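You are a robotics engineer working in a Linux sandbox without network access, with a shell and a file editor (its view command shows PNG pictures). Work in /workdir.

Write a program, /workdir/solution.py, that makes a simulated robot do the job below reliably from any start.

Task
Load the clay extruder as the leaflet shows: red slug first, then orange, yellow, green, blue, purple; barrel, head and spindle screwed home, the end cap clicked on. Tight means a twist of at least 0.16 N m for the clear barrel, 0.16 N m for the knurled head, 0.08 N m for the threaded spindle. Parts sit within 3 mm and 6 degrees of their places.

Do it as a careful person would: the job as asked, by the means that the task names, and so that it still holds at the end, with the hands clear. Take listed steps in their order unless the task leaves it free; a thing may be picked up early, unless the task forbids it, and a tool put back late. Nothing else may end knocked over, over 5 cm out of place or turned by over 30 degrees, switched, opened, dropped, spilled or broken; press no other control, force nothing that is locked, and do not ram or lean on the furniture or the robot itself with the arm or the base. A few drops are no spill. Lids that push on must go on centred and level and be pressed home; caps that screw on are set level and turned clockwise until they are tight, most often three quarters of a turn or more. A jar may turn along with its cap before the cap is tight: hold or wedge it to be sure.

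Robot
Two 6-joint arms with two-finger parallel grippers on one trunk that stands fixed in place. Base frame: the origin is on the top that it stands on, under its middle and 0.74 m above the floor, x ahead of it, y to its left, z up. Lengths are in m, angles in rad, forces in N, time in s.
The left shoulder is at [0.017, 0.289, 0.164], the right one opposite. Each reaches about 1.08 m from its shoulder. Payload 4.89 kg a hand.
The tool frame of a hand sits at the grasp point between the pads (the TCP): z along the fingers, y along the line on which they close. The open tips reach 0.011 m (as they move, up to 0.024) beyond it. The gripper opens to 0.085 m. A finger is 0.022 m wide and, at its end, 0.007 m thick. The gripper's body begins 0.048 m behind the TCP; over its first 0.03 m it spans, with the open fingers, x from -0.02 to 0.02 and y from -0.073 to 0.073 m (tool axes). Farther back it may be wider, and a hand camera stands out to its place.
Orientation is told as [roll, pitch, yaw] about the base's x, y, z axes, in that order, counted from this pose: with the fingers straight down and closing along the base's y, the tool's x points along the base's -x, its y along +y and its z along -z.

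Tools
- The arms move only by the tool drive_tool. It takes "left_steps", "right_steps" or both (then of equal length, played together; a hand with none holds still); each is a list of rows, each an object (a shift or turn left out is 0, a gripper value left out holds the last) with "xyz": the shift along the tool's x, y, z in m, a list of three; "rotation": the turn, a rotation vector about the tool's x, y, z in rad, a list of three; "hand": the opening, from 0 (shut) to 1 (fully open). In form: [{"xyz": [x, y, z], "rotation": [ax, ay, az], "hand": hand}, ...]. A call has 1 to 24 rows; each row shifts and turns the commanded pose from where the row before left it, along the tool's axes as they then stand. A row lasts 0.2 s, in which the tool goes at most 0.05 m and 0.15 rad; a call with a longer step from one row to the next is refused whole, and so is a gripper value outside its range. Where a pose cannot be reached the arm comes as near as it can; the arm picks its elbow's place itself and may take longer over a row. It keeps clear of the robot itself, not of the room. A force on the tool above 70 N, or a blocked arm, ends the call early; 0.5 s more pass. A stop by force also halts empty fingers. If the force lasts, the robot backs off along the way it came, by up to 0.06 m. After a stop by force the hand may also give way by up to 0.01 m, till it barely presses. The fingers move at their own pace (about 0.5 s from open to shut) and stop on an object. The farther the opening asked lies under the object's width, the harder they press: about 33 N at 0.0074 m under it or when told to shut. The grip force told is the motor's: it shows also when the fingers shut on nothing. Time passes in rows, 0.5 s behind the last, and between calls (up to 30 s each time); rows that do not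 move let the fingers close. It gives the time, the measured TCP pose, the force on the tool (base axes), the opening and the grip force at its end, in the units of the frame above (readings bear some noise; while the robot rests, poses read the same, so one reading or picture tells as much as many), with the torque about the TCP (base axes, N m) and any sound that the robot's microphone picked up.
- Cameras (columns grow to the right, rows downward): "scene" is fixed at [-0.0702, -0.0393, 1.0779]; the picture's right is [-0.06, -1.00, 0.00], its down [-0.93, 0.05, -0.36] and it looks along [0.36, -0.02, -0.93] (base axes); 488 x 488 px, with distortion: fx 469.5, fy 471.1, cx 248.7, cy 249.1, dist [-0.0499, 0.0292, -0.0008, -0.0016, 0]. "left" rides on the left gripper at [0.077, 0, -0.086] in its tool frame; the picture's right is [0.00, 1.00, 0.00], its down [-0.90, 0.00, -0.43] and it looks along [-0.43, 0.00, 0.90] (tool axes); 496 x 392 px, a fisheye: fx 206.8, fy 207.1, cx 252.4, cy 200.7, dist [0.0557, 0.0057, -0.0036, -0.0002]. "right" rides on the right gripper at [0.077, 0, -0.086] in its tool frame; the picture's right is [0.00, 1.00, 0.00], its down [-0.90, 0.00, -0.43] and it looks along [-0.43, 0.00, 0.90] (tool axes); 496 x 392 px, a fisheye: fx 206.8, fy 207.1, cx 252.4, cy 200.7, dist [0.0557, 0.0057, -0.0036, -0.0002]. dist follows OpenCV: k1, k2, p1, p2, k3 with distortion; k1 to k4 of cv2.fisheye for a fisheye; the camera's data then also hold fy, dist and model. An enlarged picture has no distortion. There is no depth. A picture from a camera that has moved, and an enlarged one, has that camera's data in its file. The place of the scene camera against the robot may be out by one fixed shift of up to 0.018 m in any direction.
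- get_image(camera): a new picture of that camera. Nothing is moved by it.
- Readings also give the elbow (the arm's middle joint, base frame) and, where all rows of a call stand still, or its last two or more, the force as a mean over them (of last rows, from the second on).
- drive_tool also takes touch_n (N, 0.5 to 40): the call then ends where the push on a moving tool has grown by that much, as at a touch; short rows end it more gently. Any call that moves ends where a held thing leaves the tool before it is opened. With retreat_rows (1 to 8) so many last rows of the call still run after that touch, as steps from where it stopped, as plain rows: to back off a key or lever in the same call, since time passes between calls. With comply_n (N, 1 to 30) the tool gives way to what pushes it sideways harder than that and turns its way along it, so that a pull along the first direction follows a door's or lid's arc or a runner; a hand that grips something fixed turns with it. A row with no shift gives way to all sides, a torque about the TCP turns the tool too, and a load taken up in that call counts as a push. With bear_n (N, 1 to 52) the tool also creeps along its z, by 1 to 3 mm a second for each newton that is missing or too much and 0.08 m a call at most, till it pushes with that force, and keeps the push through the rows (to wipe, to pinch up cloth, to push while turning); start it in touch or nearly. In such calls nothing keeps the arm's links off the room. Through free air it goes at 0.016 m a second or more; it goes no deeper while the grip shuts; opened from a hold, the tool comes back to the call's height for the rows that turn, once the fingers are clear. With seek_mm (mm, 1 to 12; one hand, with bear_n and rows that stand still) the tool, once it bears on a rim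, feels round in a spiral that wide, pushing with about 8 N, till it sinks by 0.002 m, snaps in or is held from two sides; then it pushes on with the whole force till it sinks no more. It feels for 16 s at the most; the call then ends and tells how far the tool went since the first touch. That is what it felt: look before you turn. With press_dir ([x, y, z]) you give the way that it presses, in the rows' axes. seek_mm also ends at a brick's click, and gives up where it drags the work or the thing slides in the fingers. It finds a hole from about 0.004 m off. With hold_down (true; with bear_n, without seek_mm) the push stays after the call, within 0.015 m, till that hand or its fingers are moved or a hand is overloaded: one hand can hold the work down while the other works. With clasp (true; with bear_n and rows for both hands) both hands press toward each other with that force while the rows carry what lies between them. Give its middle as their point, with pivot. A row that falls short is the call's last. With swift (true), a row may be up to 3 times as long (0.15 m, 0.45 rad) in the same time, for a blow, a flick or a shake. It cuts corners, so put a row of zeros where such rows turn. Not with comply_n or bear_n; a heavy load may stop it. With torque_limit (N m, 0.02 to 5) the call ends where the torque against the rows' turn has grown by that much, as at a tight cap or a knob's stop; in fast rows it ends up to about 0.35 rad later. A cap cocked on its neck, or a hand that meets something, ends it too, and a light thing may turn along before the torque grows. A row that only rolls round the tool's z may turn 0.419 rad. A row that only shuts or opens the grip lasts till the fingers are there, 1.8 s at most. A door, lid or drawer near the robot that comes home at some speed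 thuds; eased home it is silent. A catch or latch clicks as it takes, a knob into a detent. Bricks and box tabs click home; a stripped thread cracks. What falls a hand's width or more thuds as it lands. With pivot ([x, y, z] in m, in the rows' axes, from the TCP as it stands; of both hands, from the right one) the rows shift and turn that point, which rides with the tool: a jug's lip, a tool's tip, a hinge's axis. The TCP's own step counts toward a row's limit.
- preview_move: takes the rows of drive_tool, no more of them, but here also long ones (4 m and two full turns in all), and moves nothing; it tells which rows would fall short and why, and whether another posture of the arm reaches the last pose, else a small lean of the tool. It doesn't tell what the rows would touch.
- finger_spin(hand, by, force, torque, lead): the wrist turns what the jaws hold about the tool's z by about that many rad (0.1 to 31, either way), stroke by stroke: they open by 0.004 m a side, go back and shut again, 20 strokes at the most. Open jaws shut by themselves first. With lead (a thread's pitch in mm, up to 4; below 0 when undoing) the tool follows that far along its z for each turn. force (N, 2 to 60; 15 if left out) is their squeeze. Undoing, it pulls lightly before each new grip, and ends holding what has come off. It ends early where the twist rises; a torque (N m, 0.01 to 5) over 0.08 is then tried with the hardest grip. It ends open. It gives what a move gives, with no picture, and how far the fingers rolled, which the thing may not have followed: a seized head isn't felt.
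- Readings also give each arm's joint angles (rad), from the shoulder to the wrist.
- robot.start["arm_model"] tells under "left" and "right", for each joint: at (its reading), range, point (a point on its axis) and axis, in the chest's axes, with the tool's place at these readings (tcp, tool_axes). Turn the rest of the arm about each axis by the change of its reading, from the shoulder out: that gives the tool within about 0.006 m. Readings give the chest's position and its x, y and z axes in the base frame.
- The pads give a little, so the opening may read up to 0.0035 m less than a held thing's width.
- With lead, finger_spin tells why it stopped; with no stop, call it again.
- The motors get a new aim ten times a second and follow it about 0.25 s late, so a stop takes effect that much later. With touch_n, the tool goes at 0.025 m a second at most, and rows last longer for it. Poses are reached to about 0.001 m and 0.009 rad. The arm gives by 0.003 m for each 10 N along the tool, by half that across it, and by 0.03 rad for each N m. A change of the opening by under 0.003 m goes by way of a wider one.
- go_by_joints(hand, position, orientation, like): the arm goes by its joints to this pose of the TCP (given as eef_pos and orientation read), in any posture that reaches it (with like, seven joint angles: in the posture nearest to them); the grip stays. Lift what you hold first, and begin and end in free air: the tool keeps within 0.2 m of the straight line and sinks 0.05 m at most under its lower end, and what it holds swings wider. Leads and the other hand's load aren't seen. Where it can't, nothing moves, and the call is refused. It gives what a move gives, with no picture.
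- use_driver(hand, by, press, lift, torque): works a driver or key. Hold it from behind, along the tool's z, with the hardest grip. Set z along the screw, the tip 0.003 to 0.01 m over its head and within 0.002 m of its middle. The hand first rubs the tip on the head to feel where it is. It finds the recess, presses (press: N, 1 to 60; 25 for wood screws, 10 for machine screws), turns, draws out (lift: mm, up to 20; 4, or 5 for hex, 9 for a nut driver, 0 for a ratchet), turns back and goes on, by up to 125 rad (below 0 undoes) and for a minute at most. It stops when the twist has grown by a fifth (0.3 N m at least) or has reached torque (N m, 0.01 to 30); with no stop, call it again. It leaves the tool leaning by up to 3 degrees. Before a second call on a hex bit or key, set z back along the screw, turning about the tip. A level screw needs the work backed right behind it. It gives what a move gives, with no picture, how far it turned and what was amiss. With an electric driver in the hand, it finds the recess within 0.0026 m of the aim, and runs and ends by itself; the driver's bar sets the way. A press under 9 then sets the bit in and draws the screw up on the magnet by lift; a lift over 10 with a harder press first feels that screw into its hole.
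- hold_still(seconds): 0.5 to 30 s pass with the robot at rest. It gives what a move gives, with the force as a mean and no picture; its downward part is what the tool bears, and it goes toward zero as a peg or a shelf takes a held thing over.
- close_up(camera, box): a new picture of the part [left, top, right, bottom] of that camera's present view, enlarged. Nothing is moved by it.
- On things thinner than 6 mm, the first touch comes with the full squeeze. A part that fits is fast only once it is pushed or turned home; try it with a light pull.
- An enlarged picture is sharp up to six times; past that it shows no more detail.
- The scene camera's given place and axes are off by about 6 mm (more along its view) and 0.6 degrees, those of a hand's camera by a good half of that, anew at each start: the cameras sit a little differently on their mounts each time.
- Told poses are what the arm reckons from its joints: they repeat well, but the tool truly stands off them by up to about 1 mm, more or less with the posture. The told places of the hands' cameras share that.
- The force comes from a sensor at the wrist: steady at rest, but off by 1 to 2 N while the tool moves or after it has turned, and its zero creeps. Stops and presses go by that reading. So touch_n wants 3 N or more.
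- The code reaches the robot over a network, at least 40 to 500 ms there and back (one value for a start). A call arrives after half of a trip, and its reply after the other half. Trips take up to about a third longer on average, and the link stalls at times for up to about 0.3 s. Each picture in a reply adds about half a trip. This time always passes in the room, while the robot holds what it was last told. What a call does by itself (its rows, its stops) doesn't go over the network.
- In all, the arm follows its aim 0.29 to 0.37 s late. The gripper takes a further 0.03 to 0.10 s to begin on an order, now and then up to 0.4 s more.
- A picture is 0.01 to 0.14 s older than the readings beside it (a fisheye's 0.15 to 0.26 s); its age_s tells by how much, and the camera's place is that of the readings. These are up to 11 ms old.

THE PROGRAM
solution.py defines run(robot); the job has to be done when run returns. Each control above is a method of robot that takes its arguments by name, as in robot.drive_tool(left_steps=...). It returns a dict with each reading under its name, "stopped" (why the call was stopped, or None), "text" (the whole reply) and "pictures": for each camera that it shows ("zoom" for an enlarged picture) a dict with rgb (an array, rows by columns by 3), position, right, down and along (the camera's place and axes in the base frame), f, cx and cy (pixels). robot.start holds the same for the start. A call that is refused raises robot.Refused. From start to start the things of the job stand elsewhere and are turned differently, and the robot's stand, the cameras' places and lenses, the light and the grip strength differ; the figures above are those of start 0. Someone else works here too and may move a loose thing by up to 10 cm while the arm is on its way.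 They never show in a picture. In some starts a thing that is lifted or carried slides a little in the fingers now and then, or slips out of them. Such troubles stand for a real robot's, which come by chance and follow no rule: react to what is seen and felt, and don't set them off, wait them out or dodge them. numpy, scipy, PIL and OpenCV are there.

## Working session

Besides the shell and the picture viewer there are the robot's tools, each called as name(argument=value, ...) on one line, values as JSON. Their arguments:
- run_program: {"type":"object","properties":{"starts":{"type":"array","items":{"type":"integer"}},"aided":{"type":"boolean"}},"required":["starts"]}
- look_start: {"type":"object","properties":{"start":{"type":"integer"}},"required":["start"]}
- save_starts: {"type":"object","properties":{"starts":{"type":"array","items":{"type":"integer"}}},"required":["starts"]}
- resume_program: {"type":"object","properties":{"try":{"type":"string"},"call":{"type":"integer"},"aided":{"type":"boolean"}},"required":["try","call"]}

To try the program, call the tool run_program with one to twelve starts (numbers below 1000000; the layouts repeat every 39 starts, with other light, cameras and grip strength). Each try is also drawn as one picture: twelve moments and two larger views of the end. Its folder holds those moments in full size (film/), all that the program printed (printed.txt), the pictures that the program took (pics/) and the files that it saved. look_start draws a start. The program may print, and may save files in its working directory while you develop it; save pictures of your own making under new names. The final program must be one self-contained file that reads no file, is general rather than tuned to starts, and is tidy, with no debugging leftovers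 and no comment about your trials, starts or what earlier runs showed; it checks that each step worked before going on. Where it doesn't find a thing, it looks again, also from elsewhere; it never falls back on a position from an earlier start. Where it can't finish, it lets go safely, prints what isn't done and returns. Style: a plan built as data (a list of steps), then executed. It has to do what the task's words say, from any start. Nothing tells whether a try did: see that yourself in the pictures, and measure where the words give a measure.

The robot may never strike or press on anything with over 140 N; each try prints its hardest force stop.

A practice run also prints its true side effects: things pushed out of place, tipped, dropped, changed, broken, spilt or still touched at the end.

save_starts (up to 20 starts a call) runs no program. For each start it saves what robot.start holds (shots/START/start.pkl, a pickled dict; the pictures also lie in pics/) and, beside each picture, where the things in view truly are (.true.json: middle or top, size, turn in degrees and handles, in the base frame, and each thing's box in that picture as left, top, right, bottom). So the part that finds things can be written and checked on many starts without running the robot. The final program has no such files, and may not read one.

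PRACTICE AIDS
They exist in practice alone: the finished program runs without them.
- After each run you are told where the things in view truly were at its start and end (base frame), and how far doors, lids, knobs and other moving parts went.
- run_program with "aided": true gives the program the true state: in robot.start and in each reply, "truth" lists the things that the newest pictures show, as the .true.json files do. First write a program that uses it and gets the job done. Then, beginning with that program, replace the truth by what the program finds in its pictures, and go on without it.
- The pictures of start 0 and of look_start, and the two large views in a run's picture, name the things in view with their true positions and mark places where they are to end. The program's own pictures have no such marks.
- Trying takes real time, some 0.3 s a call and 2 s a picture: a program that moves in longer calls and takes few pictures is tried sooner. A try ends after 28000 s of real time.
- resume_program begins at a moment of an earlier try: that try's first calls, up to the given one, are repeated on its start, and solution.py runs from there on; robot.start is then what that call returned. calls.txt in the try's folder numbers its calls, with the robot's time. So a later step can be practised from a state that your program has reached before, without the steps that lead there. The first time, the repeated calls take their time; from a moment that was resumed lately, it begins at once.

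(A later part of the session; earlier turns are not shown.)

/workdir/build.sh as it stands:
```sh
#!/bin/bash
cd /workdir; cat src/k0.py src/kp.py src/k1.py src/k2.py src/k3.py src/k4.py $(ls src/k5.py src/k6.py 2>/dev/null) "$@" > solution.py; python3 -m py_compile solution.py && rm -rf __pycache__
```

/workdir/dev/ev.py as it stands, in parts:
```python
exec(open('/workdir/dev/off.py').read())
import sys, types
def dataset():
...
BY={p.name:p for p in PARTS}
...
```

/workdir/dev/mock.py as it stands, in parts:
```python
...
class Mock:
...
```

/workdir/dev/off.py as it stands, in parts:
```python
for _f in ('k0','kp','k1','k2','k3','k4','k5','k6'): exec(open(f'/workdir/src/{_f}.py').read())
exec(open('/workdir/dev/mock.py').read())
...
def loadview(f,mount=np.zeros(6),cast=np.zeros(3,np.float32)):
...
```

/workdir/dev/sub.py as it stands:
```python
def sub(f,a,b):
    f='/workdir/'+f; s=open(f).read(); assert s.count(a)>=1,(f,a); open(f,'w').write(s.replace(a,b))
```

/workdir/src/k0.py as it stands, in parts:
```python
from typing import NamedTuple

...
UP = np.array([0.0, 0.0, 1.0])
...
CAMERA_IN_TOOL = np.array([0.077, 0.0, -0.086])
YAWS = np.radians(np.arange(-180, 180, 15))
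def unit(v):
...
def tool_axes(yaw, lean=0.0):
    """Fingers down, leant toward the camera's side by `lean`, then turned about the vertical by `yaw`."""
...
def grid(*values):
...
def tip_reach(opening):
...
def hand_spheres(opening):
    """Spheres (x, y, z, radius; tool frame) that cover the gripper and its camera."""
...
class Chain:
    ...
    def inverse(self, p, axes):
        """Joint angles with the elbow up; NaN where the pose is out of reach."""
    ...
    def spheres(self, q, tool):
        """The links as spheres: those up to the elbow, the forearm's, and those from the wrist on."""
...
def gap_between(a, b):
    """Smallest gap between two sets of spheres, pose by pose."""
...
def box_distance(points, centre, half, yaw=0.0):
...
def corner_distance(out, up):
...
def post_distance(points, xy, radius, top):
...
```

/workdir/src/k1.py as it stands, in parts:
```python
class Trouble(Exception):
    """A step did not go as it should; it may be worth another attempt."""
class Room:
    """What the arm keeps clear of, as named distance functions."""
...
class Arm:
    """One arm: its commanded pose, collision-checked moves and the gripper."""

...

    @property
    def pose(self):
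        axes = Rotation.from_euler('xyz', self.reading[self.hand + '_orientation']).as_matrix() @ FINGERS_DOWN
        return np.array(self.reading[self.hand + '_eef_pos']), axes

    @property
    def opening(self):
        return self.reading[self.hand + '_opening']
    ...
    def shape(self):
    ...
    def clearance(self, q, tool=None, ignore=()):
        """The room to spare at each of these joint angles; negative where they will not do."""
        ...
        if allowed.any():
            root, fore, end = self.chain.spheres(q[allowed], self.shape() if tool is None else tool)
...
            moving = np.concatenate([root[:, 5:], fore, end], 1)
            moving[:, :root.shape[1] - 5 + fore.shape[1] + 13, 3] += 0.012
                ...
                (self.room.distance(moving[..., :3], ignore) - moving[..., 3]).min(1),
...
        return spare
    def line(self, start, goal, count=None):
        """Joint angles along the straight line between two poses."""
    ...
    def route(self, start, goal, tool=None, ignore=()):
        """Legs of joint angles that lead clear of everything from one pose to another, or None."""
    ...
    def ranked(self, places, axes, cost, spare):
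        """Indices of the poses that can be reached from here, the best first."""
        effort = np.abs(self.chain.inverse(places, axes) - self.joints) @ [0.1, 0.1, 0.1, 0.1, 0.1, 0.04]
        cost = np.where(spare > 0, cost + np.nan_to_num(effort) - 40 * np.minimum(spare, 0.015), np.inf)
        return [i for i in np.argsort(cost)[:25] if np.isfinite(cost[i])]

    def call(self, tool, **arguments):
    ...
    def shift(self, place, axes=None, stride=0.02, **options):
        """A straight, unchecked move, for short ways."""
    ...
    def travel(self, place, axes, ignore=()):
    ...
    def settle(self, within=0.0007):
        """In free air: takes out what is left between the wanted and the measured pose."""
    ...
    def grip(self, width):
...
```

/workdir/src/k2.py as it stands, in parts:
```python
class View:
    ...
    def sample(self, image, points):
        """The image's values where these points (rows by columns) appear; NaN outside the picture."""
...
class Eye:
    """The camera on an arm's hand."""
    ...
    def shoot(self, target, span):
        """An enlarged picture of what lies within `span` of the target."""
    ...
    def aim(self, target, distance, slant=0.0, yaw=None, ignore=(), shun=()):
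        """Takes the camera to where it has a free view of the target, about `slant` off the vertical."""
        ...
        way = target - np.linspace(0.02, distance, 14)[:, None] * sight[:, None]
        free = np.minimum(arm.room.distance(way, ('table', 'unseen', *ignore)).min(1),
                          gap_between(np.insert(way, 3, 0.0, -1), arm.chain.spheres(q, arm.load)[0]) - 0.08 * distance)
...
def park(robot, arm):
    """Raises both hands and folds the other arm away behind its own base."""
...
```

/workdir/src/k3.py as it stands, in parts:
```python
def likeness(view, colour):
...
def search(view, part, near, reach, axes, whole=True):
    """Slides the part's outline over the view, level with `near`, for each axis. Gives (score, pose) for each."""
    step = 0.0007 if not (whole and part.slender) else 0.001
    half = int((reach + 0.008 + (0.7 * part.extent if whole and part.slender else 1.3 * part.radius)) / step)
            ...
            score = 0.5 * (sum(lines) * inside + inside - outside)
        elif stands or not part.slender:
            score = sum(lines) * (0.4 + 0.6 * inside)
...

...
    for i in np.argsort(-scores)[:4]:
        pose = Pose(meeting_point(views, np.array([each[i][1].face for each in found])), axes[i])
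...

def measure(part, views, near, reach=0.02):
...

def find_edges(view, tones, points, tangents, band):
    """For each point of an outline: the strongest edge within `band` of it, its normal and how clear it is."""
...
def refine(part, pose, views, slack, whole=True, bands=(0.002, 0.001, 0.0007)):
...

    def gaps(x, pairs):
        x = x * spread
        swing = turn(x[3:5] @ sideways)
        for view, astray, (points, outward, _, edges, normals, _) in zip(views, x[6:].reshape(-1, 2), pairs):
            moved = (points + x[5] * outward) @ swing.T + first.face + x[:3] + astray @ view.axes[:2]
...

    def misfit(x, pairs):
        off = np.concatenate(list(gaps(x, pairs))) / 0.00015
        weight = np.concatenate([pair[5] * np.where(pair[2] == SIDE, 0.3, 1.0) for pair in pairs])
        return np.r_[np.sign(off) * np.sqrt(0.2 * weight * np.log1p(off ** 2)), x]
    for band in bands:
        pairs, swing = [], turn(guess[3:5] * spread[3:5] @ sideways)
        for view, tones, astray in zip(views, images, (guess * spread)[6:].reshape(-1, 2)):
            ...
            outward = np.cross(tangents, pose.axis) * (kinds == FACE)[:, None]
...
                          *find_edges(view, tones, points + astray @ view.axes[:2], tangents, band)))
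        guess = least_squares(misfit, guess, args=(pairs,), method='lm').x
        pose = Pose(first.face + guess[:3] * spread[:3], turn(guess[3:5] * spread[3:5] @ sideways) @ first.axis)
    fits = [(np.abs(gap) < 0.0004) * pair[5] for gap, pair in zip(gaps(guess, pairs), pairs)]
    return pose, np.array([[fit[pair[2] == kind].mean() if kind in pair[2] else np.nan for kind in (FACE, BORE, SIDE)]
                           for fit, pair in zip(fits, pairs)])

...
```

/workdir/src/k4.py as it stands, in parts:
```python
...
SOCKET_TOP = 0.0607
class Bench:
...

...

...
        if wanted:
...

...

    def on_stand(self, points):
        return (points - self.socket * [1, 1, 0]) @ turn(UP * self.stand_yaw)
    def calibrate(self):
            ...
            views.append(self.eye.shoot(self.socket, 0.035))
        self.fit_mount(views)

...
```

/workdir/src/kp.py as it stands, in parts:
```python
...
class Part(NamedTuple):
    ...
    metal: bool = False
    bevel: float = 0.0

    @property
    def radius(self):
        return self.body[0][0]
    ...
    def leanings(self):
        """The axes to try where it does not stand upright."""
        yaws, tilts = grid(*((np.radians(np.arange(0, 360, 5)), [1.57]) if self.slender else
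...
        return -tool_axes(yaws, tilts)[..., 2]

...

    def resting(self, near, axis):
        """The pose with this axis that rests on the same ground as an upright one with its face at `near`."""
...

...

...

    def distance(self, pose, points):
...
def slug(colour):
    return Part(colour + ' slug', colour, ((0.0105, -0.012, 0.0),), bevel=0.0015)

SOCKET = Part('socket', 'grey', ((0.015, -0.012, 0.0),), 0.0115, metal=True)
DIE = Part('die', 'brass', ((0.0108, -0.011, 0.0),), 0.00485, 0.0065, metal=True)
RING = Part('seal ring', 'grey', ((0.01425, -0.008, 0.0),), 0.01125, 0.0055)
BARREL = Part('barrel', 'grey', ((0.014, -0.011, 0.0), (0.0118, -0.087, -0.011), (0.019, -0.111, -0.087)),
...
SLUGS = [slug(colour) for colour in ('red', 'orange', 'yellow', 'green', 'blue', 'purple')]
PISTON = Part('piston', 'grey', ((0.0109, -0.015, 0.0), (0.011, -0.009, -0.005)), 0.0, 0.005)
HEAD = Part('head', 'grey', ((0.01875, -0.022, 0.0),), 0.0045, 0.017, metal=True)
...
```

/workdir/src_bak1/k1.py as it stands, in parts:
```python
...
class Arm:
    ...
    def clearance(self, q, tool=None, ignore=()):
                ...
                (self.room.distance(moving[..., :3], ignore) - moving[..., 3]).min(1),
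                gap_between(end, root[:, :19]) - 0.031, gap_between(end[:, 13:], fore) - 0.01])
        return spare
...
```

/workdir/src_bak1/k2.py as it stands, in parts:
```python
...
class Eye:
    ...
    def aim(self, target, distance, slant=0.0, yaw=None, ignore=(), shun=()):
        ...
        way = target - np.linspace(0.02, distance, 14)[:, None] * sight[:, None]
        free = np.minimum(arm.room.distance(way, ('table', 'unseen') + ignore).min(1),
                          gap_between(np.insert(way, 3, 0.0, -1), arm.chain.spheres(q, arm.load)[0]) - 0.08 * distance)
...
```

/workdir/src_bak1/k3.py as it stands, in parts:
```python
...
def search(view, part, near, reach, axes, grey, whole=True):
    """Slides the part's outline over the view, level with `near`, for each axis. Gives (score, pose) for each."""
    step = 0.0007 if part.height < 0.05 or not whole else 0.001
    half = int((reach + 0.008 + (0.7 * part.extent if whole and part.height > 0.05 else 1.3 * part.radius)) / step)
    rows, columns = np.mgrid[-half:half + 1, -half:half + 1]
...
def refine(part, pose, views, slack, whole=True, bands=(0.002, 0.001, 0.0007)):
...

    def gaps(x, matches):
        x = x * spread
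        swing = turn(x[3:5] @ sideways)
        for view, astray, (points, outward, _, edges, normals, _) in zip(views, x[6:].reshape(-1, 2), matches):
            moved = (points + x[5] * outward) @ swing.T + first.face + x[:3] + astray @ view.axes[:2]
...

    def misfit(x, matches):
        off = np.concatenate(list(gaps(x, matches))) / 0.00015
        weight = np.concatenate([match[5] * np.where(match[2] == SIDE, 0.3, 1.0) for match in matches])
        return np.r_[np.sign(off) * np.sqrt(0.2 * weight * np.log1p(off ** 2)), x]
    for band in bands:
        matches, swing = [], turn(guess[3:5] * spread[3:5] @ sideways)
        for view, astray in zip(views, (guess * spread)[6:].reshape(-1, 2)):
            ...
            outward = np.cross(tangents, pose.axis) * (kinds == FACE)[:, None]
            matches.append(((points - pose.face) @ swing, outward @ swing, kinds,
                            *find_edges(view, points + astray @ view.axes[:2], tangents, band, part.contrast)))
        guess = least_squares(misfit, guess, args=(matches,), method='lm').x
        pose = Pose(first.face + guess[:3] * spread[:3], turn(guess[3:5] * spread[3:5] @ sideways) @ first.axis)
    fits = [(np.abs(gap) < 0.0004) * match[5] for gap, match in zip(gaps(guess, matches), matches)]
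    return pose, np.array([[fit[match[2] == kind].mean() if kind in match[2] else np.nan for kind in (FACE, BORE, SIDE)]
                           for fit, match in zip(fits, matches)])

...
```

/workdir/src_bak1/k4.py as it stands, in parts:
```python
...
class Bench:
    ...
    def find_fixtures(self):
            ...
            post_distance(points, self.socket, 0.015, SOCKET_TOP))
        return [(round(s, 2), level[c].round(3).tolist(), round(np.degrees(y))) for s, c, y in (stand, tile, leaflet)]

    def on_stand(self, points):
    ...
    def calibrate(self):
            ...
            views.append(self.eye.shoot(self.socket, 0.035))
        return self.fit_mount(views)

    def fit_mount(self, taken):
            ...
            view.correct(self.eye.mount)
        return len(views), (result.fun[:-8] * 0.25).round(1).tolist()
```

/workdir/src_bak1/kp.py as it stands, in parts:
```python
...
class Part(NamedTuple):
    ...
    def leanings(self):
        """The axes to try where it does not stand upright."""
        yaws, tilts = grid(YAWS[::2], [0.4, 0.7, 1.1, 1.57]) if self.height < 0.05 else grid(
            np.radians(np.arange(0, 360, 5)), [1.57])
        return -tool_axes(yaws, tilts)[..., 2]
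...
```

```bash
cd /workdir && python3 - <<'E'
exec(open('/workdir/dev/sub.py').read())
# parts: resting / standing / points
sub('src/kp.py','''    def resting(self, near, axis):
        """The pose with this axis that rests on the same ground as an upright one with its face at `near`."""
        flat = np.sqrt(max(1 - axis[2] ** 2, 0))
        lowest = min(min(low * axis[2], high * axis[2]) - radius * flat for radius, low, high in self.body)
        return Pose(near + [*(axis[:2] * self.height / 2), -self.height - lowest], axis)
''','''    def drop(self, axis):
        """How far its lowest point lies under the middle of its face."""
        rise = axis[..., 2]
        flat = np.sqrt(np.maximum(1 - rise ** 2, 0))
        return np.max([radius * flat - np.minimum(low * rise, high * rise) for radius, low, high in self.body], 0)

    def resting(self, near, axis):
        """The pose with this axis that rests on the same ground as an upright one with its face at `near`."""
        return Pose(near + [*(axis[:2] * self.height / 2), self.drop(axis) - self.height], axis)

    def standing(self, pose):
        """Where its face would be if it stood upright on the same ground."""
        return 2 * pose.face - self.resting(pose.face, pose.axis).face

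    def middle(self, pose):
        return pose.face - pose.axis * self.height / 2
''')
s=open('/workdir/src/k3.py').read()
a=s.index('def measure('); b=s.index('def find_edges(')
s=s[:a]+'''def match(part, views, near, axes, reach, slack, whole=True):
    """The pose, with about one of these axes, that fits the views best, and how well it does (0 to 1)."""
    found = [search(view, part, near, reach, axes, whole)[:len(axes)] for view in views]
    scores, results = np.mean([[score for score, _ in each] for each in found], 0), []
    for i in np.argsort(-scores)[:4]:
        pose = Pose(meeting_point(views, np.array([each[i][1].face for each in found])), axes[i])
        pose, fits = refine(part, pose, views, slack, whole)
        fit = scores[i] if whole and part.slender else np.nanmean(fits[:, :3 if pose.tilt > 2 * LEVEL else 2])
        results.append((float(np.sqrt(max(scores[i] * fit, 0))), pose))
    return max(results, key=lambda each: each[0])

def measure(part, views, near, reach=0.02):
    """The part's pose from close views, with how well it fits them. It may stand, lean or lie."""
    slack = [0.003, 0.003, 0.004, 0.15]
    upright = match(part, views, near, [UP], reach, slack, not part.slender)
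    if upright[0] > (0.8 if part.bevel else 0.68) and upright[1].tilt < LEVEL:
        return upright
    return max(upright, match(part, views, near, part.leanings, reach, slack), key=lambda each: each[0])

'''+s[b:]
s=s.replace("part.height < 0.05 or not whole","not (whole and part.slender)").replace("whole and part.height > 0.05","whole and part.slender").replace("stands or part.height < 0.05","stands or not part.slender")
s=s.replace("for view, astray, (points, outward, _, edges, normals, _) in zip(views, x[6:].reshape(-1, 2), matches)","for view, astray, (points, outward, _, edges, normals, _) in zip(views, x[6:].reshape(-1, 2), pairs)").replace("def gaps(x, matches)","def gaps(x, pairs)").replace("def misfit(x, matches)","def misfit(x, pairs)").replace("gaps(x, matches)","gaps(x, pairs)")
s=s.replace("[match[5] * np.where(match[2] == SIDE, 0.3, 1.0) for match in matches]","[pair[5] * np.where(pair[2] == SIDE, 0.3, 1.0) for pair in pairs]")
s=s.replace("matches, swing = []","pairs, swing = []").replace("matches.append(((points - pose.face) @ swing, outward @ swing, kinds,\n                            *","pairs.append(((points - pose.face) @ swing, outward @ swing, kinds,\n                          *").replace("args=(matches,)","args=(pairs,)")
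s=s.replace("* match[5] for gap, match in zip(gaps(guess, matches), matches)]","* pair[5] for gap, pair in zip(gaps(guess, pairs), pairs)]").replace("fit[match[2] == kind].mean() if kind in match[2]","fit[pair[2] == kind].mean() if kind in pair[2]").replace("for fit, match in zip(fits, matches)","for fit, pair in zip(fits, pairs)")
assert 'matches' not in s
open('/workdir/src/k3.py','w').write(s)
sub('src/kp.py','''    @property
    def extent(self):''','''    @property
    def slender(self):
        return self.height > 0.05

    @property
    def extent(self):''')
sub('src/kp.py','''grid(YAWS[::2], [0.4, 0.7, 1.1, 1.57]) if self.height < 0.05 else grid(
            np.radians(np.arange(0, 360, 5)), [1.57])''','''grid(*((np.radians(np.arange(0, 360, 5)), [1.57]) if self.slender else
                             (YAWS[::2], [0.4, 0.7, 1.1, 1.57])))''')
# clearance: the load needs no margin against the robot itself
sub('src/k1.py','''            root, fore, end = self.chain.spheres(q[allowed], self.shape() if tool is None else tool)
''','''            root, fore, end = self.chain.spheres(q[allowed], self.shape() if tool is None else tool)
            own = end[:, :13 + len(hand_spheres(0.0))]
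''')
sub('src/k1.py','''                gap_between(end, root[:, :19]) - 0.031, gap_between(end[:, 13:], fore) - 0.01])''','''                gap_between(own, root[:, :19]) - 0.031, gap_between(end, root[:, :19]),
                gap_between(own[:, 13:], fore) - 0.01])''')
sub('src/k4.py','''        return [(round(s, 2), level[c].round(3).tolist(), round(np.degrees(y))) for s, c, y in (stand, tile, leaflet)]
''','')
sub('src/k4.py','''        return self.fit_mount(views)''','''        self.fit_mount(views)''')
sub('src/k4.py','''        return len(views), (result.fun[:-8] * 0.25).round(1).tolist()
''','')
sub('src/k4.py','''    def on_stand(self, points):''','''    def ground(self, point):
        """The height of what a thing at this place stands on."""
        return max([0.0] + [top for name, top in (('tile', 0.006), ('plate', 0.008))
                            if name in self.solids and self.solids[name](point * [1, 1, 0]) < 0.005])

    def keep_high(self, wanted):
        """Bars the room that a standing barrel or spindle may take up, while their places are not known."""
        self.solids.pop('unseen', None)
        if wanted:
            self.solids['unseen'] = lambda points: np.maximum(
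                points[..., 2] - 0.125, -post_distance(points, self.arm.chain.base, 0.27, 1.0))

    def explore(self):
        self.keep_high(True)
        self.solids['leaflet'] = lambda points: box_distance(points, [0.6, 0.0, 0.0], [0.22, 1.0, 0.27])
        self.solids['wall'] = lambda points: 0.63 - points[..., 0]
        self.survey()
        self.find_fixtures()
        self.calibrate()

    def on_stand(self, points):''')
sub('src/k2.py',"('table', 'unseen') + ignore","('table', 'unseen', *ignore)")
E
cat > src/k5.py <<'E'

SUPPORTS = ('table', 'tile', 'plate')
FITS = 0.6
BLOCK_FLOOR = 0.006

class Finder:
    """Finds the loose parts: roughly in wide views, then exactly from close by."""

    def __init__(self, bench):
        self.bench, self.eye = bench, bench.eye

    def sightings(self, part, views, axes=(UP,)):
        """Where the part may be in these wide views, as (score, pose, view)."""
        height = part.height + BLOCK_FLOOR * (part is SPINDLE and len(axes) == 1)
        return [(score, pose, view) for view, spot in views
                for score, pose in search(view, part, spot + height * UP, 0.21, axes, len(axes) > 1) if score > 0.35]

    def taken(self, part, pose, view):
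        """Whether what shows there is the socket or another part."""
        ray = pose.face + np.linspace(-0.12, 0.12, 49)[:, None] * unit(view.position - pose.face)
        others = {**self.bench.poses, SOCKET: Pose(self.bench.socket, UP)}
        return any(other.distance(where, ray).min() < 0 for other, where in others.items() if other is not part)

    def take_stock(self):
        """Notes every part where the overview shows it, the clearest first, and makes sure of the tall ones."""
        bench = self.bench
        found = [(*each, part) for part in PARTS for each in self.sightings(part, bench.overview)]
        for _, pose, view, part in sorted(found, key=lambda each: -each[0]):
            if part not in bench.poses and not self.taken(part, pose, view):
                bench.note(part, pose)
        edge = max(pose.face[1] for pose in bench.poses.values()) + 0.045
        bench.solids['other kit'] = lambda points: corner_distance(edge - points[..., 1], points[..., 2] - 0.04)
        for part in (BARREL, SPINDLE):
            self.locate(part)
            bench.keep_high(part is BARREL)

    def leads(self, part):
        """Poses worth a close look: the last known one, then what ever wider looks turn up."""
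        bench = self.bench

        def likeliest(views):
            for axes in ([UP], part.leanings[::3 if part.slender else 5]):
                found = self.sightings(part, views, axes)
                found = [(score - 0.3 * self.taken(part, pose, view), pose) for score, pose, view in found]
                for score, pose in sorted(found, key=lambda each: -each[0])[:4]:
                    if score > 0.4:
                        yield pose

        last = bench.poses.get(part)
        if last:
            yield last
            bench.keep_high(part.slender or 'unseen' in bench.solids)
            bench.forget(part)
            spot = last.face * [1, 1, 0]
            self.eye.aim(spot, 0.36)
            yield from likeliest([(self.eye.shoot(spot, 0.17), spot)])
        for slant, yaw in ((0.0, 0.0), (0.4, 1.6), (0.4, -1.6)):
            bench.survey(slant, yaw)
            yield from likeliest(bench.overview)

    def locate(self, part):
        tried = []
        for lead in self.leads(part):
            if any(np.linalg.norm(part.middle(lead) - each) < 0.012 for each in tried):
                continue
            tried.append(part.middle(lead))
            try:
                quality, pose = self.examine(part, lead)
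            except Trouble:
                continue
            if quality > FITS:
                self.bench.keep_high(False)
                return self.accept(part, pose)
        raise Trouble(f'the {part.name} was not found')

    def examine(self, part, lead):
        """Measures the part from two sides."""
        lies = part.slender and lead.tilt > 0.5
        target, span = (part.middle(lead), 0.09) if lies else (lead.face, 0.045)
        views = []
        for distance, slant in ((0.19, 0.0), (0.17, 0.5)):
            self.eye.aim(target, distance, slant, ignore=[part.name], shun=views)
            views.append(self.eye.shoot(target, span))
        return measure(part, views, part.standing(lead))

    def accept(self, part, pose):
        """Notes a measured pose. One that is about upright on the ground is taken to be exactly so."""
        in_block = part is SPINDLE and pose.tilt < 2 * LEVEL
        height = part.height + (BLOCK_FLOOR if in_block else self.bench.ground(pose.face))
        if (in_block or pose.tilt < LEVEL) and abs(pose.face[2] - height) < 0.005:
            pose = Pose(np.r_[pose.face[:2], height], UP)
            if in_block:
                self.bench.solids['block'] = lambda points: post_distance(points, pose.face, 0.036, 0.036)
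        self.bench.note(part, pose)
        return pose

    def glance(self, part, pose, reach=0.008, whole=None):
        """One picture from where the camera is, of a part that should be about at this pose."""
        lies = part.slender and pose.tilt > 0.5
        view = self.eye.shoot(*((part.middle(pose), 0.08) if lies else (pose.face, part.radius + 0.018)))
        whole = lies or not part.slender if whole is None else whole
        return match(part, [view], part.standing(pose), [pose.axis], reach, [0.002, 0.002, 0.0002, 0.002], whole)

class Hand:
    """Picks parts up, carries them and sets them down."""

    LEANS = np.radians([-90, -75, -60, -45, -30, -20, -10, 0, 10, 20, 30, 45, 60, 75, 90])
    HOVER = 0.05

    def __init__(self, bench, finder):
        self.bench, self.finder, self.arm = bench, finder, bench.arm
        self.part, self.held = None, None

    @property
    def carried(self):
        place, axes = self.arm.pose
        return Pose(place + axes @ self.held.face, axes @ self.held.axis)

    @property
    def lean(self):
        """The lean of the tool at which the held part is upright."""
        return float(np.arctan2(self.held.axis[0], -self.held.axis[2]))

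    def grasps(self, part, pose):
        """Tool poses that pinch the part clear of everything else, the best first."""
        arm = self.arm
        rolls, leans, backs = grid(YAWS, self.LEANS, [0.0, 0.0015, 0.003])
        aside = unit(np.cross(UP, pose.axis)) if pose.tilt > 1e-3 else np.array([0.0, 1.0, 0.0])
        axes = np.stack([np.cross(aside, pose.axis), aside, pose.axis], 1) @ tool_axes(rolls, leans)
        useful = (axes[:, 2, 2] < -0.55) & (np.abs(leans) < pose.tilt + 0.55)
        axes, leans, backs = axes[useful], leans[useful], backs[useful]
        pinch = np.stack([-0.006 * np.sin(2 * leans), 0 * leans,
                          tip_reach(2 * part.radius) - 0.006 * np.sin(leans) ** 2 + backs], 1)
        places = pose.face - part.grip * pose.axis - np.einsum('nij,nj->ni', axes, pinch)
        fingers, q = hand_spheres(part.gape), arm.chain.inverse(places, axes)
        tips = np.einsum('nij,kj->nki', axes, hand_spheres(2 * part.radius)[:, :3]) + places[:, None]
        supports = [name for name in SUPPORTS if name in self.bench.solids]
        above = np.min([self.bench.solids[name](tips) - fingers[:, 3] for name in supports], (0, 2))
        spare = np.where(above > 0.0012, arm.clearance(q, fingers, (part.name, *SUPPORTS)), -1.0)
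        cameras = places + axes @ (CAMERA_IN_TOOL - self.HOVER * UP)
        sight = pose.face + np.linspace(0.15, 0.8, 8)[:, None] * (cameras - pose.face)[:, None]
        hidden = np.clip(0.014 - arm.room.distance(sight, (part.name, *SUPPORTS)).min(1), 0, 0.014)
        cost = 2 * np.abs(leans) + (leans != 0) + 250 * backs + np.abs(axes[:, 2, 1]) + 50 * hidden
        for i in arm.ranked(places, axes, cost, spare):
            grasp = places[i], axes[i]
            ways = [arm.line(grasp, (places[i] + self.HOVER * way, axes[i])) for way in (-axes[i][:, 2], UP)]
            if arm.clearance(np.vstack(ways), fingers, [part.name]).min() > 0:
                yield grasp

    def pick(self, part):
        """Takes the part. Tells whether it is held squarely, fit to be put in its place."""
        arm, pose = self.arm, self.finder.locate(part)
        arm.grip(part.gape)
        for place, axes in self.grasps(part, pose):
            if arm.route(arm.aim, (place - self.HOVER * axes[:, 2], axes)):
                break
        else:
            raise Trouble(f'no way to grip the {part.name}')
        arm.travel(place - self.HOVER * axes[:, 2], axes)
        quality, seen = self.finder.glance(part, pose)
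        if quality < 0.75 * FITS or np.linalg.norm(seen.face - pose.face) > 0.004:
            raise Trouble(f'the {part.name} is no longer where it was')
        place = place + (seen.face - pose.face) * [1, 1, 0]
        pose = Pose(np.r_[seen.face[:2], pose.face[2]], pose.axis)
        arm.shift(place - (part.grip + 0.004 + 0.021 * (part is SPINDLE)) * axes[:, 2], stride=0.012, touch_n=8)
        arm.settle()
        if not arm.shift(place, stride=0.004, touch_n=6):
            raise Trouble(f'the fingers met something on the way to the {part.name}')
        if not -0.0045 < arm.grip(0.0) - 2 * part.radius < 0.003:
            raise Trouble(f'the fingers missed the {part.name}')
        place, axes = arm.pose
        self.hold(part, Pose((pose.face - place) @ axes * [1, 0, 1], unit(pose.axis @ axes * [1, 0, 1])))
        arm.shift(arm.aim[0] + self.HOVER * UP, stride=0.012)
        self.feel()
        return pose.tilt < 1e-3 and abs(self.lean) < 0.03

    def hold(self, part, held):
        self.part, self.held = part, held
        self.bench.forget(part)
        points = np.vstack([rim(held, radius, height, 8)[0] for radius, low, high in part.body
                            for height in np.linspace(low, high, int((high - low) / 0.02) + 2)])
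        self.arm.load = np.insert(points, 3, 0.0, 1)

    def feel(self):
        if self.arm.opening < 2 * self.part.radius - 0.0045 or 'left the tool' in self.arm.reading['text']:
            raise Trouble(f'the {self.part.name} slipped out of the fingers')

    def release(self, way):
        """Opens the fingers and draws them back by this way."""
        self.arm.grip(self.part.gape)
        self.part, self.held, self.arm.load = None, None, np.zeros((0, 4))
        self.arm.shift(self.arm.aim[0] + way, stride=0.012)

    def free_spots(self, part):
        """Places on the bare table where the part can be gripped straight from above, the handiest first."""
        bench, arm = self.bench, self.arm
        spots = np.stack(grid(np.arange(0.1, 0.47, 0.02), np.arange(-0.46, 0.3, 0.02), [0.0]), 1)
        around = spots[:, None] + np.vstack([rim(Pose(0 * UP, UP), radius, 0.0, 12)[0] for radius in (0.012, 0.028, 0.045)])
        wood = np.fmax.reduce([view.sample(likeness(view, 'wood'), around) for view, _ in bench.overview])
        room = arm.room.distance(spots + 0.002 * UP, ['table'])
        spots = spots[(np.nan_to_num(wood).min(1) > 0.5) & (room > part.radius + 0.025)]
        index, yaws = grid(np.arange(len(spots)), YAWS[::3])
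        above = spots[index] + (part.height - part.grip + 0.024) * UP
        clear = arm.clearance(arm.chain.inverse(above, tool_axes(yaws)), hand_spheres(part.gape), SUPPORTS) > 0.006
        ease = np.minimum(np.bincount(index, clear), 5)
        cost = 4 * np.linalg.norm(spots - arm.aim[0] * [1, 1, 0], axis=1) - 0.3 * ease
        return [spots[i] for i in np.argsort(cost) if ease[i] >= 2]

    def set_down(self):
        """Stands the held part on a free spot of the table."""
        arm, part = self.arm, self.part
        spots = np.array(self.free_spots(part)[:45:3]).reshape(-1, 3)
        topples = 0.8 * np.arctan2(part.body[-1][0], part.height / 2)
        index, yaws, tilts = grid(np.arange(len(spots)), YAWS, np.arange(0.0, topples, 0.2))
        axes = tool_axes(yaws, self.lean - np.sign(self.lean) * tilts)
        leaning = axes @ self.held.axis
        faces = spots[index] + leaning * [1, 1, 0] * part.height + part.drop(leaning)[:, None] * UP
        places, fingers = faces - axes @ self.held.face, hand_spheres(part.gape)
        lowest = (axes[:, 2] @ fingers[:, :3].T + places[:, 2:] - fingers[:, 3]).min(1)
        spare = np.where(lowest > 0.001, arm.clearance(arm.chain.inverse(places, axes), fingers, ['table']), -1.0)
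        for i in arm.ranked(places, axes, 0.03 * index + (8 if part.slender else 2) * tilts, spare):
            down, back = (places[i], axes[i]), -self.HOVER * axes[i][:, 2]
            ways = np.vstack([arm.line(down, (places[i] + way, axes[i])) for way in (back, 0.025 * UP)])
            if arm.clearance(ways, fingers).min() > 0 and arm.route(arm.aim, (places[i] + 0.025 * UP, axes[i])):
                break
        else:
            raise Trouble(f'no place to set the {part.name} down')
        arm.travel(places[i] + 0.025 * UP, axes[i])
        self.feel()
        arm.shift(places[i] - 0.004 * UP, stride=0.002, touch_n=4)
        self.feel()
        self.release(back)
        self.bench.note(part, Pose(spots[index[i]] + part.height * UP, UP))

    def fetch(self, part):
        """Takes the part squarely; one that can only be taken aslant is first stood where it can."""
        for _ in range(3):
            if self.pick(part):
                return
            self.set_down()
        raise Trouble(f'the {part.name} could not be gripped squarely')
E
python3 - <<'E'
exec(open('/workdir/dev/sub.py').read())
sub('src/kp.py','''    @property
    def slender(self):''','''    @property
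    def gape(self):
        """The opening with which the fingers go round it."""
        return 2 * self.radius + 0.016

    @property
    def slender(self):''')
sub('dev/off.py',"('k0','kp','k1','k2','k3','k4')","('k0','kp','k1','k2','k3','k4','k5','k6')")
E
cat > src/k6.py <<'E'

class Step(NamedTuple):
    """One step of the leaflet. `rests` is the height of the part's face when it is let go or turned, `home` after."""
    part: Part
    way: str
    rests: float
    home: float
    pitch: float = 0.0
    torque: float = 0.0

PLAN = [Step(DIE, 'seat', 0.07, 0.07),
        Step(RING, 'seat', 0.07, 0.07),
        Step(BARREL, 'screw', 0.169, 0.163, pitch=2.0, torque=0.25),
        *[Step(part, 'drop', 0.169, 0.082 + 0.012 * index) for index, part in enumerate(SLUGS)],
        Step(PISTON, 'drop', 0.168, 0.157),
        Step(HEAD, 'screw', 0.181, 0.175, pitch=2.0, torque=0.25),
        Step(SPINDLE, 'screw', 0.253, 0.244, pitch=3.0, torque=0.14),
        Step(WHEEL, 'seat', 0.256, 0.256),
        Step(CAP, 'click', 0.272, 0.271)]

class Fitter:
    """Carries out the steps on the extruder's stand and checks each."""

    def __init__(self, robot):
        self.arm = Arm(robot, 'right', Room())
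        park(robot, self.arm)
        self.eye = Eye(self.arm)
        self.bench = Bench(self.arm, self.eye)
        self.finder = Finder(self.bench)
        self.hand = Hand(self.bench, self.finder)
        self.done, self.centre = [], None

    def prepare(self):
        self.bench.explore()
        self.centre = self.bench.socket * [1, 1, 0]
        self.finder.take_stock()

    @property
    def stack(self):
        return ['stand'] + [step.part.name for step in self.done]

    @property
    def summit(self):
        return max([SOCKET_TOP] + [step.home + max(high for _, _, high in step.part.body) for step in self.done])

    def carry(self, step):
        """Takes the held part upright to just above the stack."""
        arm, hand = self.arm, self.hand
        axes = tool_axes(YAWS, np.full(len(YAWS), hand.lean))
        lowest, places = (self.centre + height * UP - axes @ hand.held.face
                          for height in (step.home, self.summit + step.part.height + 0.025))
        spare = np.minimum(arm.clearance(arm.chain.inverse(places, axes)),
                           arm.clearance(arm.chain.inverse(lowest, axes), hand_spheres(step.part.gape), self.stack))
        for i in arm.ranked(places, axes, 0.0, spare):
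            if arm.route(arm.aim, (places[i], axes[i])):
                arm.travel(places[i], axes[i])
                return hand.feel()
        raise Trouble(f'no way to carry the {step.part.name} to the stand')

    def lower(self, step):
        """Lowers the held part until it rests where it should, feeling for the way in if it meets a rim."""
        arm, hand = self.arm, self.hand

        def tool_at(height):
            return self.centre + height * UP - arm.aim[1] @ hand.held.face

        self.finder.glance(step.part, hand.carried, whole=False)
        arm.shift(tool_at(self.summit + step.part.height + 0.005), stride=0.006, touch_n=6)
        arm.settle(0.0005)
        arm.shift(tool_at(step.rests - 0.006), stride=0.002, touch_n=6)
        hand.feel()
        if hand.carried.face[2] > step.rests + 0.0025:
            arm.call('drive_tool', **{arm.hand + '_steps': [{}] * 3}, bear_n=10, seek_mm=4)
            arm.aim = arm.pose
            hand.feel()
        if abs(hand.carried.face[2] - step.rests) > 0.004:
            raise Trouble(f'the {step.part.name} did not go in')

    def screw(self, step):
        for _ in range(4):
            reply = self.arm.call('finger_spin', hand=self.arm.hand, by=25, force=20, torque=step.torque, lead=step.pitch)
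            self.arm.aim = self.arm.pose
            if 'rose to the torque' in reply['text']:
                return
        raise Trouble(f'the {step.part.name} does not get tight')

    def click(self, step):
        heard = 'snap' in self.arm.reading['text']
        for force in (10, 14):
            if not heard:
                self.arm.shift(self.arm.aim[0] - 0.007 * UP, stride=0.002, touch_n=force)
                heard = 'snap' in self.arm.reading['text']
        if not heard:
            raise Trouble(f'the {step.part.name} did not click')

    def inspect(self, step):
        target, views = self.centre + step.home * UP, []
        for distance, slant in ((0.14, 0.0), (0.14, 0.65)):
            self.eye.aim(target, distance + max(self.summit - step.home, 0) * (slant == 0), slant, ignore=self.stack + [step.part.name], shun=views)
            views.append(self.eye.shoot(target, 0.04))
        return match(step.part, views, target, [UP], 0.006, [0.003, 0.003, 0.004, 0.1], whole=False)

    def perform(self, step):
        self.hand.fetch(step.part)
        self.carry(step)
        self.lower(step)
        if step.way == 'screw':
            self.screw(step)
        elif step.way == 'click':
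            self.click(step)
        self.hand.release((step.part.grip + 0.035) * UP)
        self.arm.settle(0.002)
        self.bench.note(step.part, Pose(self.centre + step.home * UP, UP))
        self.inspect(step)
        self.done.append(step)

    def recover(self):
        arm, hand = self.arm, self.hand
        part, last = hand.part, hand.carried if hand.part else None
        if part and arm.opening > 2 * part.radius - 0.0045:
            arm.shift(arm.aim[0] + 0.04 * UP, stride=0.008)
            hand.set_down()
        elif part:
            hand.release(0.02 * UP)
            self.bench.note(part, Pose(last.face * [1, 1, 0] + part.height * UP, UP))
        else:
            arm.grip(max(arm.opening + 0.012, 0.037))
            arm.shift(arm.aim[0] - 0.05 * arm.aim[1][:, 2], stride=0.012, touch_n=8)

def run(robot):
    fitter = Fitter(robot)
    fitter.prepare()
    for step in PLAN:
        for _ in range(5):
            try:
                fitter.perform(step)
                break
            except Trouble as trouble:
                print(trouble)
                fitter.recover()
        else:
            print('Not done:', step.part.name)
            return
E
./build.sh && echo ok
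```

```text
ok
```

```bash
cd /workdir && cat > dev/plan_test.py <<'E'
exec(open('/workdir/dev/ev.py').read())
import traceback
only=[int(a) for a in sys.argv[1:]]
def true_pose(p,t):
    if t['tilt']<3: return Pose(np.r_[t['centre'][:2],t['foot_top_z'][0]+p.height],UP)
    return None
for d in dataset():
    if only and d['n'] not in only: continue
    rob=Mock(d['n']); f=Fitter(rob); b=f.bench; b.overview=d['bench'].overview; b.find_fixtures(); b.socket=d['bench'].socket; f.centre=b.socket*[1,1,0]
    for name,k,P,t1,t2 in d['looks']:
        p=BY[name]; pose=true_pose(p,t1)
        if pose is None:
            q,pose=measure(p,[loadview(d['pics'][k+j],d['mount'],d['cast']) for j in (0,1)],np.r_[np.array(P[:2]),p.height])
        f.finder.accept(p,pose)
    def locate(p):
        f.finder.examine(p,b.poses[p]); return b.poses[p]
    measure0=measure; measure=lambda *a:(1,None); match0=match; match=lambda *a,**k:(1,None)
    f.finder.locate=locate; f.finder.glance=lambda p,pose,**k:(1,pose)
    f.eye.shoot=lambda t,s:types.SimpleNamespace(position=f.arm.pose[0]+f.arm.pose[1]@CAMERA_IN_TOOL)
    grip0=f.arm.grip; cur=[None]
    f.arm.grip=lambda w:grip0(w if w else 2*cur[0].radius)
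    f.lower=lambda s:f.arm.shift(f.centre+s.home*UP*(s.way!='drop')+s.rests*UP*(s.way=='drop')-f.arm.aim[1]@f.hand.held.face); f.screw=f.click=lambda s:None
    log=[]; sd=f.hand.set_down
    def set_down():
        log.append('%s(lean %d'%(cur[0].name,np.degrees(f.hand.lean))); p0=f.arm.aim[0]; sd(); log[-1]+=' -> %.2f %.2f, tool %d)'%(*b.poses[cur[0]].face[:2],np.degrees(np.arccos(-f.arm.aim[1][2,2])))
    f.hand.set_down=set_down
    t=time.time()
    for s in PLAN:
        cur[0]=s.part
        try: f.perform(s)
        except Trouble as e:
            log.append('!!'+s.part.name+': '+str(e)+' '+str(b.poses.get(s.part))); f.hand.part and f.hand.release(0.1*UP); b.note(s.part,Pose(f.centre+s.home*UP,UP)); f.done.append(s)
    print(d['n'],b.socket[:2],'sim',round(rob.t),'cpu',round(time.time()-t),log,flush=True); measure=measure0; match=match0
E
python3 dev/plan_test.py
```

```text
11 [ 0.309 -0.101] sim 376 cpu 22 ['!!red slug: no way to grip the red slug Pose(face=array([ 0.262, -0.13 ,  0.011]), axis=array([ 0.977, -0.047, -0.208]))', 'head(lean -10 -> 0.12 0.10, tool 10)']
8 [ 0.26  -0.052] sim 434 cpu 22 ['barrel(lean -44 -> 0.28 0.16, tool 44)', 'blue slug(lean 20 -> 0.36 -0.26, tool 19)', 'end cap(lean 20 -> 0.32 0.14, tool 19)']
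1 [ 0.262 -0.051] sim 465 cpu 26 ['red slug(lean 44 -> 0.32 -0.32, tool 45)', 'orange slug(lean 20 -> 0.32 -0.46, tool 20)', 'green slug(lean -20 -> 0.46 -0.34, tool 20)', 'end cap(lean -10 -> 0.10 0.18, tool 10)']
12 [ 0.26  -0.048] sim 438 cpu 33 ['blue slug(lean 0 -> 0.24 0.08, tool 0)', 'purple slug(lean -10 -> 0.16 -0.10, tool 10)', 'hand wheel(lean -9 -> 0.18 0.18, tool 9)']
15 [ 0.26 -0.05] sim 444 cpu 27 ['red slug(lean -10 -> 0.16 0.00, tool 10)', 'green slug(lean 29 -> 0.18 -0.12, tool 29)', 'end cap(lean 10 -> 0.42 0.10, tool 10)']Traceback (most recent call last):
  File "/workdir/dev/plan_test.py", line 30, in <module>
    try: f.perform(s)
         ~~~~~~~~~^^^
  File "<string>", line 104, in perform
  File "<string>", line 240, in fetch
  File "/workdir/dev/plan_test.py", line 25, in set_down
    log.append('%s(lean %d'%(cur[0].name,np.degrees(f.hand.lean))); p0=f.arm.aim[0]; sd(); log[-1]+=' -> %.2f %.2f, tool %d)'%(*b.poses[cur[0]].face[:2],np.degrees(np.arccos(-f.arm.aim[1][2,2])))
                                                                                                    ~~~~~~~~~~~~~~~~~~~~~~~~~^~~~~~~~~~~~~~~~~~~~~~~~~~~~~~~~~~~~~~~~~~~~~~~~~~~~~~~~~~~~~~~~~~~~~~
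ValueError: cannot convert float NaN to integer
```

```bash
cd /workdir && python3 - <<'E'
exec(open('/workdir/dev/sub.py').read())
sub('src/kp.py','''    bevel: float = 0.0

''','''    bevel: float = 0.0
    reversible: bool = False

''')
sub('src/kp.py','bevel=0.0015)','bevel=0.0015, reversible=True)')
sub('src/kp.py','0.01125, 0.0055)','0.01125, 0.0055, reversible=True)')
sub('src/kp.py','0.0065, metal=True)','0.0065, metal=True, reversible=True)')
sub('src/kp.py','0.0, 0.005)','0.0, 0.005, reversible=True)')
sub('src/kp.py','''    def middle(self, pose):''','''    def readings(self, pose):
        """The pose, and its mirror image where a lying part may as well be taken by its other end."""
        other = Pose(pose.face - self.height * pose.axis, -pose.axis)
        return [pose, other] if self.reversible and pose.axis[2] < 0.35 else [pose]

    def middle(self, pose):''')
sub('src/k5.py','''        for place, axes in self.grasps(part, pose):
            if arm.route(arm.aim, (place - self.HOVER * axes[:, 2], axes)):
                break
        else:
            raise Trouble(f'no way to grip the {part.name}')
''','''        options = [(*grasp, each) for each in part.readings(pose) for grasp in islice(self.grasps(part, each), 6)]
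        for _, place, axes, pose in sorted(options, key=lambda option: option[0]):
            if arm.route(arm.aim, (place - self.HOVER * axes[:, 2], axes)):
                break
        else:
            raise Trouble(f'no way to grip the {part.name}')
''')
sub('src/k5.py','''        for i in arm.ranked(places, axes, cost, spare):
            grasp = places[i], axes[i]
''','''        for cost, i in arm.ranked(places, axes, cost, spare):
            grasp = places[i], axes[i]
''')
sub('src/k5.py','yield grasp\n','yield cost, places[i], axes[i]\n')
sub('src/k5.py','''"""Tool poses that pinch the part clear of everything else, the best first."""''','''"""Tool poses that pinch the part clear of everything else, as (cost, place, axes), the best first."""''')
sub('src/k5.py','for i in arm.ranked(','for _, i in arm.ranked(')
sub('src/k6.py','for i in arm.ranked(','for _, i in arm.ranked(')
sub('src/k2.py','for i in arm.ranked(','for _, i in arm.ranked(')
sub('src/k1.py','return [i for i in np.argsort(cost)[:25] if np.isfinite(cost[i])]','return [(cost[i], i) for i in np.argsort(cost)[:25] if np.isfinite(cost[i])]')
sub('src/k1.py','"""Indices of the poses that can be reached from here, the best first."""','"""The poses that have room to spare, as (cost, index), the best first."""')
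sub('src/k0.py','from typing import NamedTuple','from contextlib import contextmanager\nfrom itertools import islice\nfrom typing import NamedTuple')
sub('src/k5.py','topples = 0.8 *','topples = 0.62 *')
sub('src/k4.py','''    def explore(self):''','''    @contextmanager
    def foreseeing(self, top):
        """For planning: the room as it will be once the stack on the stand is this high."""
        self.solids['stack'] = lambda points: post_distance(points, self.socket, 0.026, top)
        try:
            yield
        finally:
            del self.solids['stack']

    def explore(self):''')
sub('src/k5.py','''        clear = arm.clearance(arm.chain.inverse(above, tool_axes(yaws)), hand_spheres(part.gape), SUPPORTS) > 0.006
''','''        with bench.foreseeing(0.265):
            clear = arm.clearance(arm.chain.inverse(above, tool_axes(yaws)), hand_spheres(part.gape), SUPPORTS) > 0.006
''')
sub('src/k6.py','''    @property
    def stack(self):''','''    def make_room(self):
        """Moves aside the parts that the growing stack would hem in."""
        for before, step in zip(PLAN[2:], PLAN[3:]):
            pose = self.bench.poses.get(step.part)
            with self.bench.foreseeing(max(before.home + 0.021 * (before.part is SPINDLE), 0.163)):
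                free = not pose or any(axes[2, 2] < -0.999 for *_, axes in islice(self.hand.grasps(step.part, pose), 1))
            if not free and step.part is not SPINDLE:
                self.hand.pick(step.part)
                self.hand.set_down()

    @property
    def stack(self):''')
sub('src/k6.py','''    fitter.prepare()
''','''    fitter.prepare()
    fitter.make_room()
''')
sub('dev/plan_test.py','np.arccos(-f.arm.aim[1][2,2])','np.arccos(min(1,-f.arm.aim[1][2,2]))')
sub('dev/plan_test.py','''    t=time.time()
''','''    t=time.time()
    pk=f.hand.pick
    def pick(p): cur[0]=p; return pk(p)
    f.hand.pick=pick
    try: f.make_room()
    except Trouble as e: log.append('!!'+str(e)); f.hand.part and f.hand.release(0.1*UP)
    log.append('|')
''')
E
python3 dev/plan_test.py
```

```text
11 [ 0.309 -0.101] sim 419 cpu 27 ['red slug(lean 45 -> 0.20 -0.16, tool 44)', 'head(lean -10 -> 0.12 0.10, tool 10)', '|']
8 [ 0.26  -0.052] sim 427 cpu 24 ['blue slug(lean 20 -> 0.34 -0.40, tool 20)', 'end cap(lean 0 -> 0.32 0.14, tool 0)', '|', 'barrel(lean -44 -> 0.28 0.24, tool 45)']
1 [ 0.262 -0.051] sim 464 cpu 29 ['red slug(lean 45 -> 0.32 -0.32, tool 45)', 'orange slug(lean 20 -> 0.32 -0.46, tool 19)', 'green slug(lean -19 -> 0.46 -0.34, tool 19)', 'end cap(lean 0 -> 0.10 0.16, tool 0)', '|']
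12 [ 0.26  -0.048] sim 429 cpu 27 ['blue slug(lean 0 -> 0.34 0.14, tool 0)', 'purple slug(lean 0 -> 0.16 -0.10, tool 0)', 'hand wheel(lean -9 -> 0.16 0.20, tool 10)', '|']
15 [ 0.26 -0.05] sim 433 cpu 27 ['red slug(lean -10 -> 0.16 0.00, tool 9)', 'green slug(lean 29 -> 0.14 -0.08, tool 29)', 'end cap(lean 0 -> 0.42 0.10, tool 0)', '|']
19 [ 0.312 -0.1  ] sim 378 cpu 20 ['blue slug(lean 0 -> 0.44 0.08, tool 0)', '|']
21 [ 0.259 -0.05 ] sim 487 cpu 27 ['red slug(lean -9 -> 0.16 0.02, tool 9)', 'orange slug(lean -19 -> 0.16 -0.04, tool 19)', 'blue slug(lean 9 -> 0.42 -0.26, tool 9)', 'piston(lean 20 -> 0.10 0.18, tool 20)', 'end cap(lean -20 -> 0.16 0.20, tool 20)', '|']
22 [ 0.311 -0.201] sim 478 cpu 29 ['orange slug(lean 0 -> 0.22 -0.16, tool 0)', 'green slug(lean 20 -> 0.40 -0.44, tool 20)', '|', 'die(lean -30 -> 0.10 -0.16, tool 30)', 'seal ring(lean 10 -> 0.18 -0.08, tool 10)', 'end cap(lean 9 -> 0.18 0.04, tool 9)']
3 [ 0.311 -0.099] sim 434 cpu 24 ['yellow slug(lean 0 -> 0.20 -0.18, tool 0)', 'green slug(lean -20 -> 0.14 -0.16, tool 20)', 'end cap(lean 0 -> 0.44 0.06, tool 0)', '|']
7 [ 0.261 -0.051] sim 458 cpu 25 ['orange slug(lean -10 -> 0.16 -0.04, tool 10)', 'yellow slug(lean 29 -> 0.32 -0.38, tool 29)', 'green slug(lean 20 -> 0.12 -0.16, tool 20)', 'purple slug(lean 0 -> 0.18 -0.12, tool 0)', '|']
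```

```bash
cd /workdir && cat > dev/log.py <<'E'

import json as _json, time as _time, builtins as _b
np.set_printoptions(precision=4, suppress=True, linewidth=200)
_L=open('log.txt','w'); _S={}
def _log(*a):
    _L.write('%6.1f '%_S['t']+' '.join(str(x) for x in a)+'\n'); _L.flush()
_TN={'die':'brass die','barrel':'clear barrel','piston':'white piston','head':'knurled head','spindle':'threaded spindle','end cap':'teal end cap'}
def _brief(rep):
    skip=('t:','left_','right_','chest','right joints','left joints','stops so')
    return ' | '.join(l for l in rep['text'].split('\n') if not l.startswith(skip)).replace('the commanded pose now lies on the row\'s line, as far along as the tool got','').replace('the force on the tool changed by as much as was asked','TOUCH').replace('(right hand)','')
class _Spy:
    def __init__(self,robot):
        self.r=robot; self.start=robot.start; self.Refused=robot.Refused; _S.update(t=0.0,truth={},pic=0,call=0,fresh={})
    def __getattr__(self,n):
        f=getattr(self.r,n)
        def g(**k):
            rep=f(**k); _S['t']=rep.get('t',_S['t']); _S['call']+=1
            if rep.get('pictures'):
                _S['pic']+=1; _S['fresh']={t['name']:t for t in rep.get('truth',[])}
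                for t in rep.get('truth',[]):
                    o=_S['truth'].get(t['name'])
                    if o and np.linalg.norm(np.subtract(o['centre'],t['centre']))>0.002 and _S.get('part')!=t['name']: _log('   MOVED',t['name'],o['centre'],'->',t['centre'],t['tilt'])
                    _S['truth'][t['name']]=t
            elif n!='hold_still' and (rep['stopped'] or n!='drive_tool' or 'seek_mm' in k or 'heard' in rep['text']):
                _log('   call',_S['call'],n,np.array(rep['right_eef_pos']),'F',rep['right_wrist_force'],'op',rep['right_opening'],_brief(rep)[:330])
            return rep
        return g
def _true(part):
    t=_S['fresh'].get(_TN.get(part.name,part.name.replace(' slug',' clay slug')))
    return t
def _cmp(part,pose):
    t=_true(part)
    if not t or pose is None: return ''
    c=pose.face+pose.axis*(max(h for _,_,h in part.body)+0.001*(part is PISTON)-part.height)/2
    return 'err %s tilt %d/%d z %s'%((1000*(c-t['centre'])).round(1),np.degrees(pose.tilt),t['tilt'],t['foot_top_z'])
def _wrap(cls,name,after):
    f=getattr(cls,name)
    def g(self,*a,**k):
        r=f(self,*a,**k); after(self,r,*a,**k); return r
    setattr(cls,name,g)
def _ex(s,r,part,lead): _log('  examine',part.name,'pic',_S['pic'],'q %.2f'%r[0],r[1].face,_cmp(part,r[1]))
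def _gl(s,r,part,pose,**k): _log('  glance',part.name,'pic',_S['pic'],'q %.2f'%r[0],'moved',(1000*(r[1].face-pose.face)).round(1),'before',_cmp(part,pose),'| after',_cmp(part,r[1])[:24])
def _pk(s,r,part): _S['part']=_TN.get(part.name,part.name.replace(' slug',' clay slug')); _log('  picked',part.name,'call',_S['call'],'square',r,'held',s.held.face,'lean %.3f'%s.lean,'op',s.arm.opening,'F',s.arm.reading['right_wrist_force'])
_wrap(Finder,'examine',_ex); _wrap(Finder,'glance',_gl); _wrap(Hand,'pick',_pk)
_wrap(Hand,'set_down',lambda s,r,*a:_log('  set down call',_S['call'],s.arm.pose[0]))
_wrap(Fitter,'prepare',lambda s,r:_log('prepared',s.bench.socket,s.eye.mount,{p.name:q.face[:2].round(2).tolist() for p,q in s.bench.poses.items()}))
_wrap(Fitter,'lower',lambda s,r,step:_log('  lowered call',_S['call'],'face-rests %.1f'%(1000*(s.hand.carried.face[2]-step.rests)),'xy',(1000*(s.hand.carried.face-s.centre))[:2].round(1)))
_wrap(Fitter,'inspect',lambda s,r,step:_log('  inspect',step.part.name,'pic',_S['pic'],*(('q %.2f'%r[0],'off',(1000*(r[1].face-s.centre-step.home*UP)).round(1),_cmp(step.part,r[1]),(_true(step.part) or {}).get('centre')) if isinstance(r,tuple) else (r,_true(step.part)))))
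_wrap(Fitter,'perform',lambda s,r,step:_log('DONE',step.part.name,'call',_S['call'],'cpu %.0f'%_time.process_time()))
def print(*a): _log('PRINT',*a); _b.print(*a)
_run=run
def run(robot):
    _run(_Spy(robot))
E
./build.sh dev/log.py && echo ok
```

```text
ok
```

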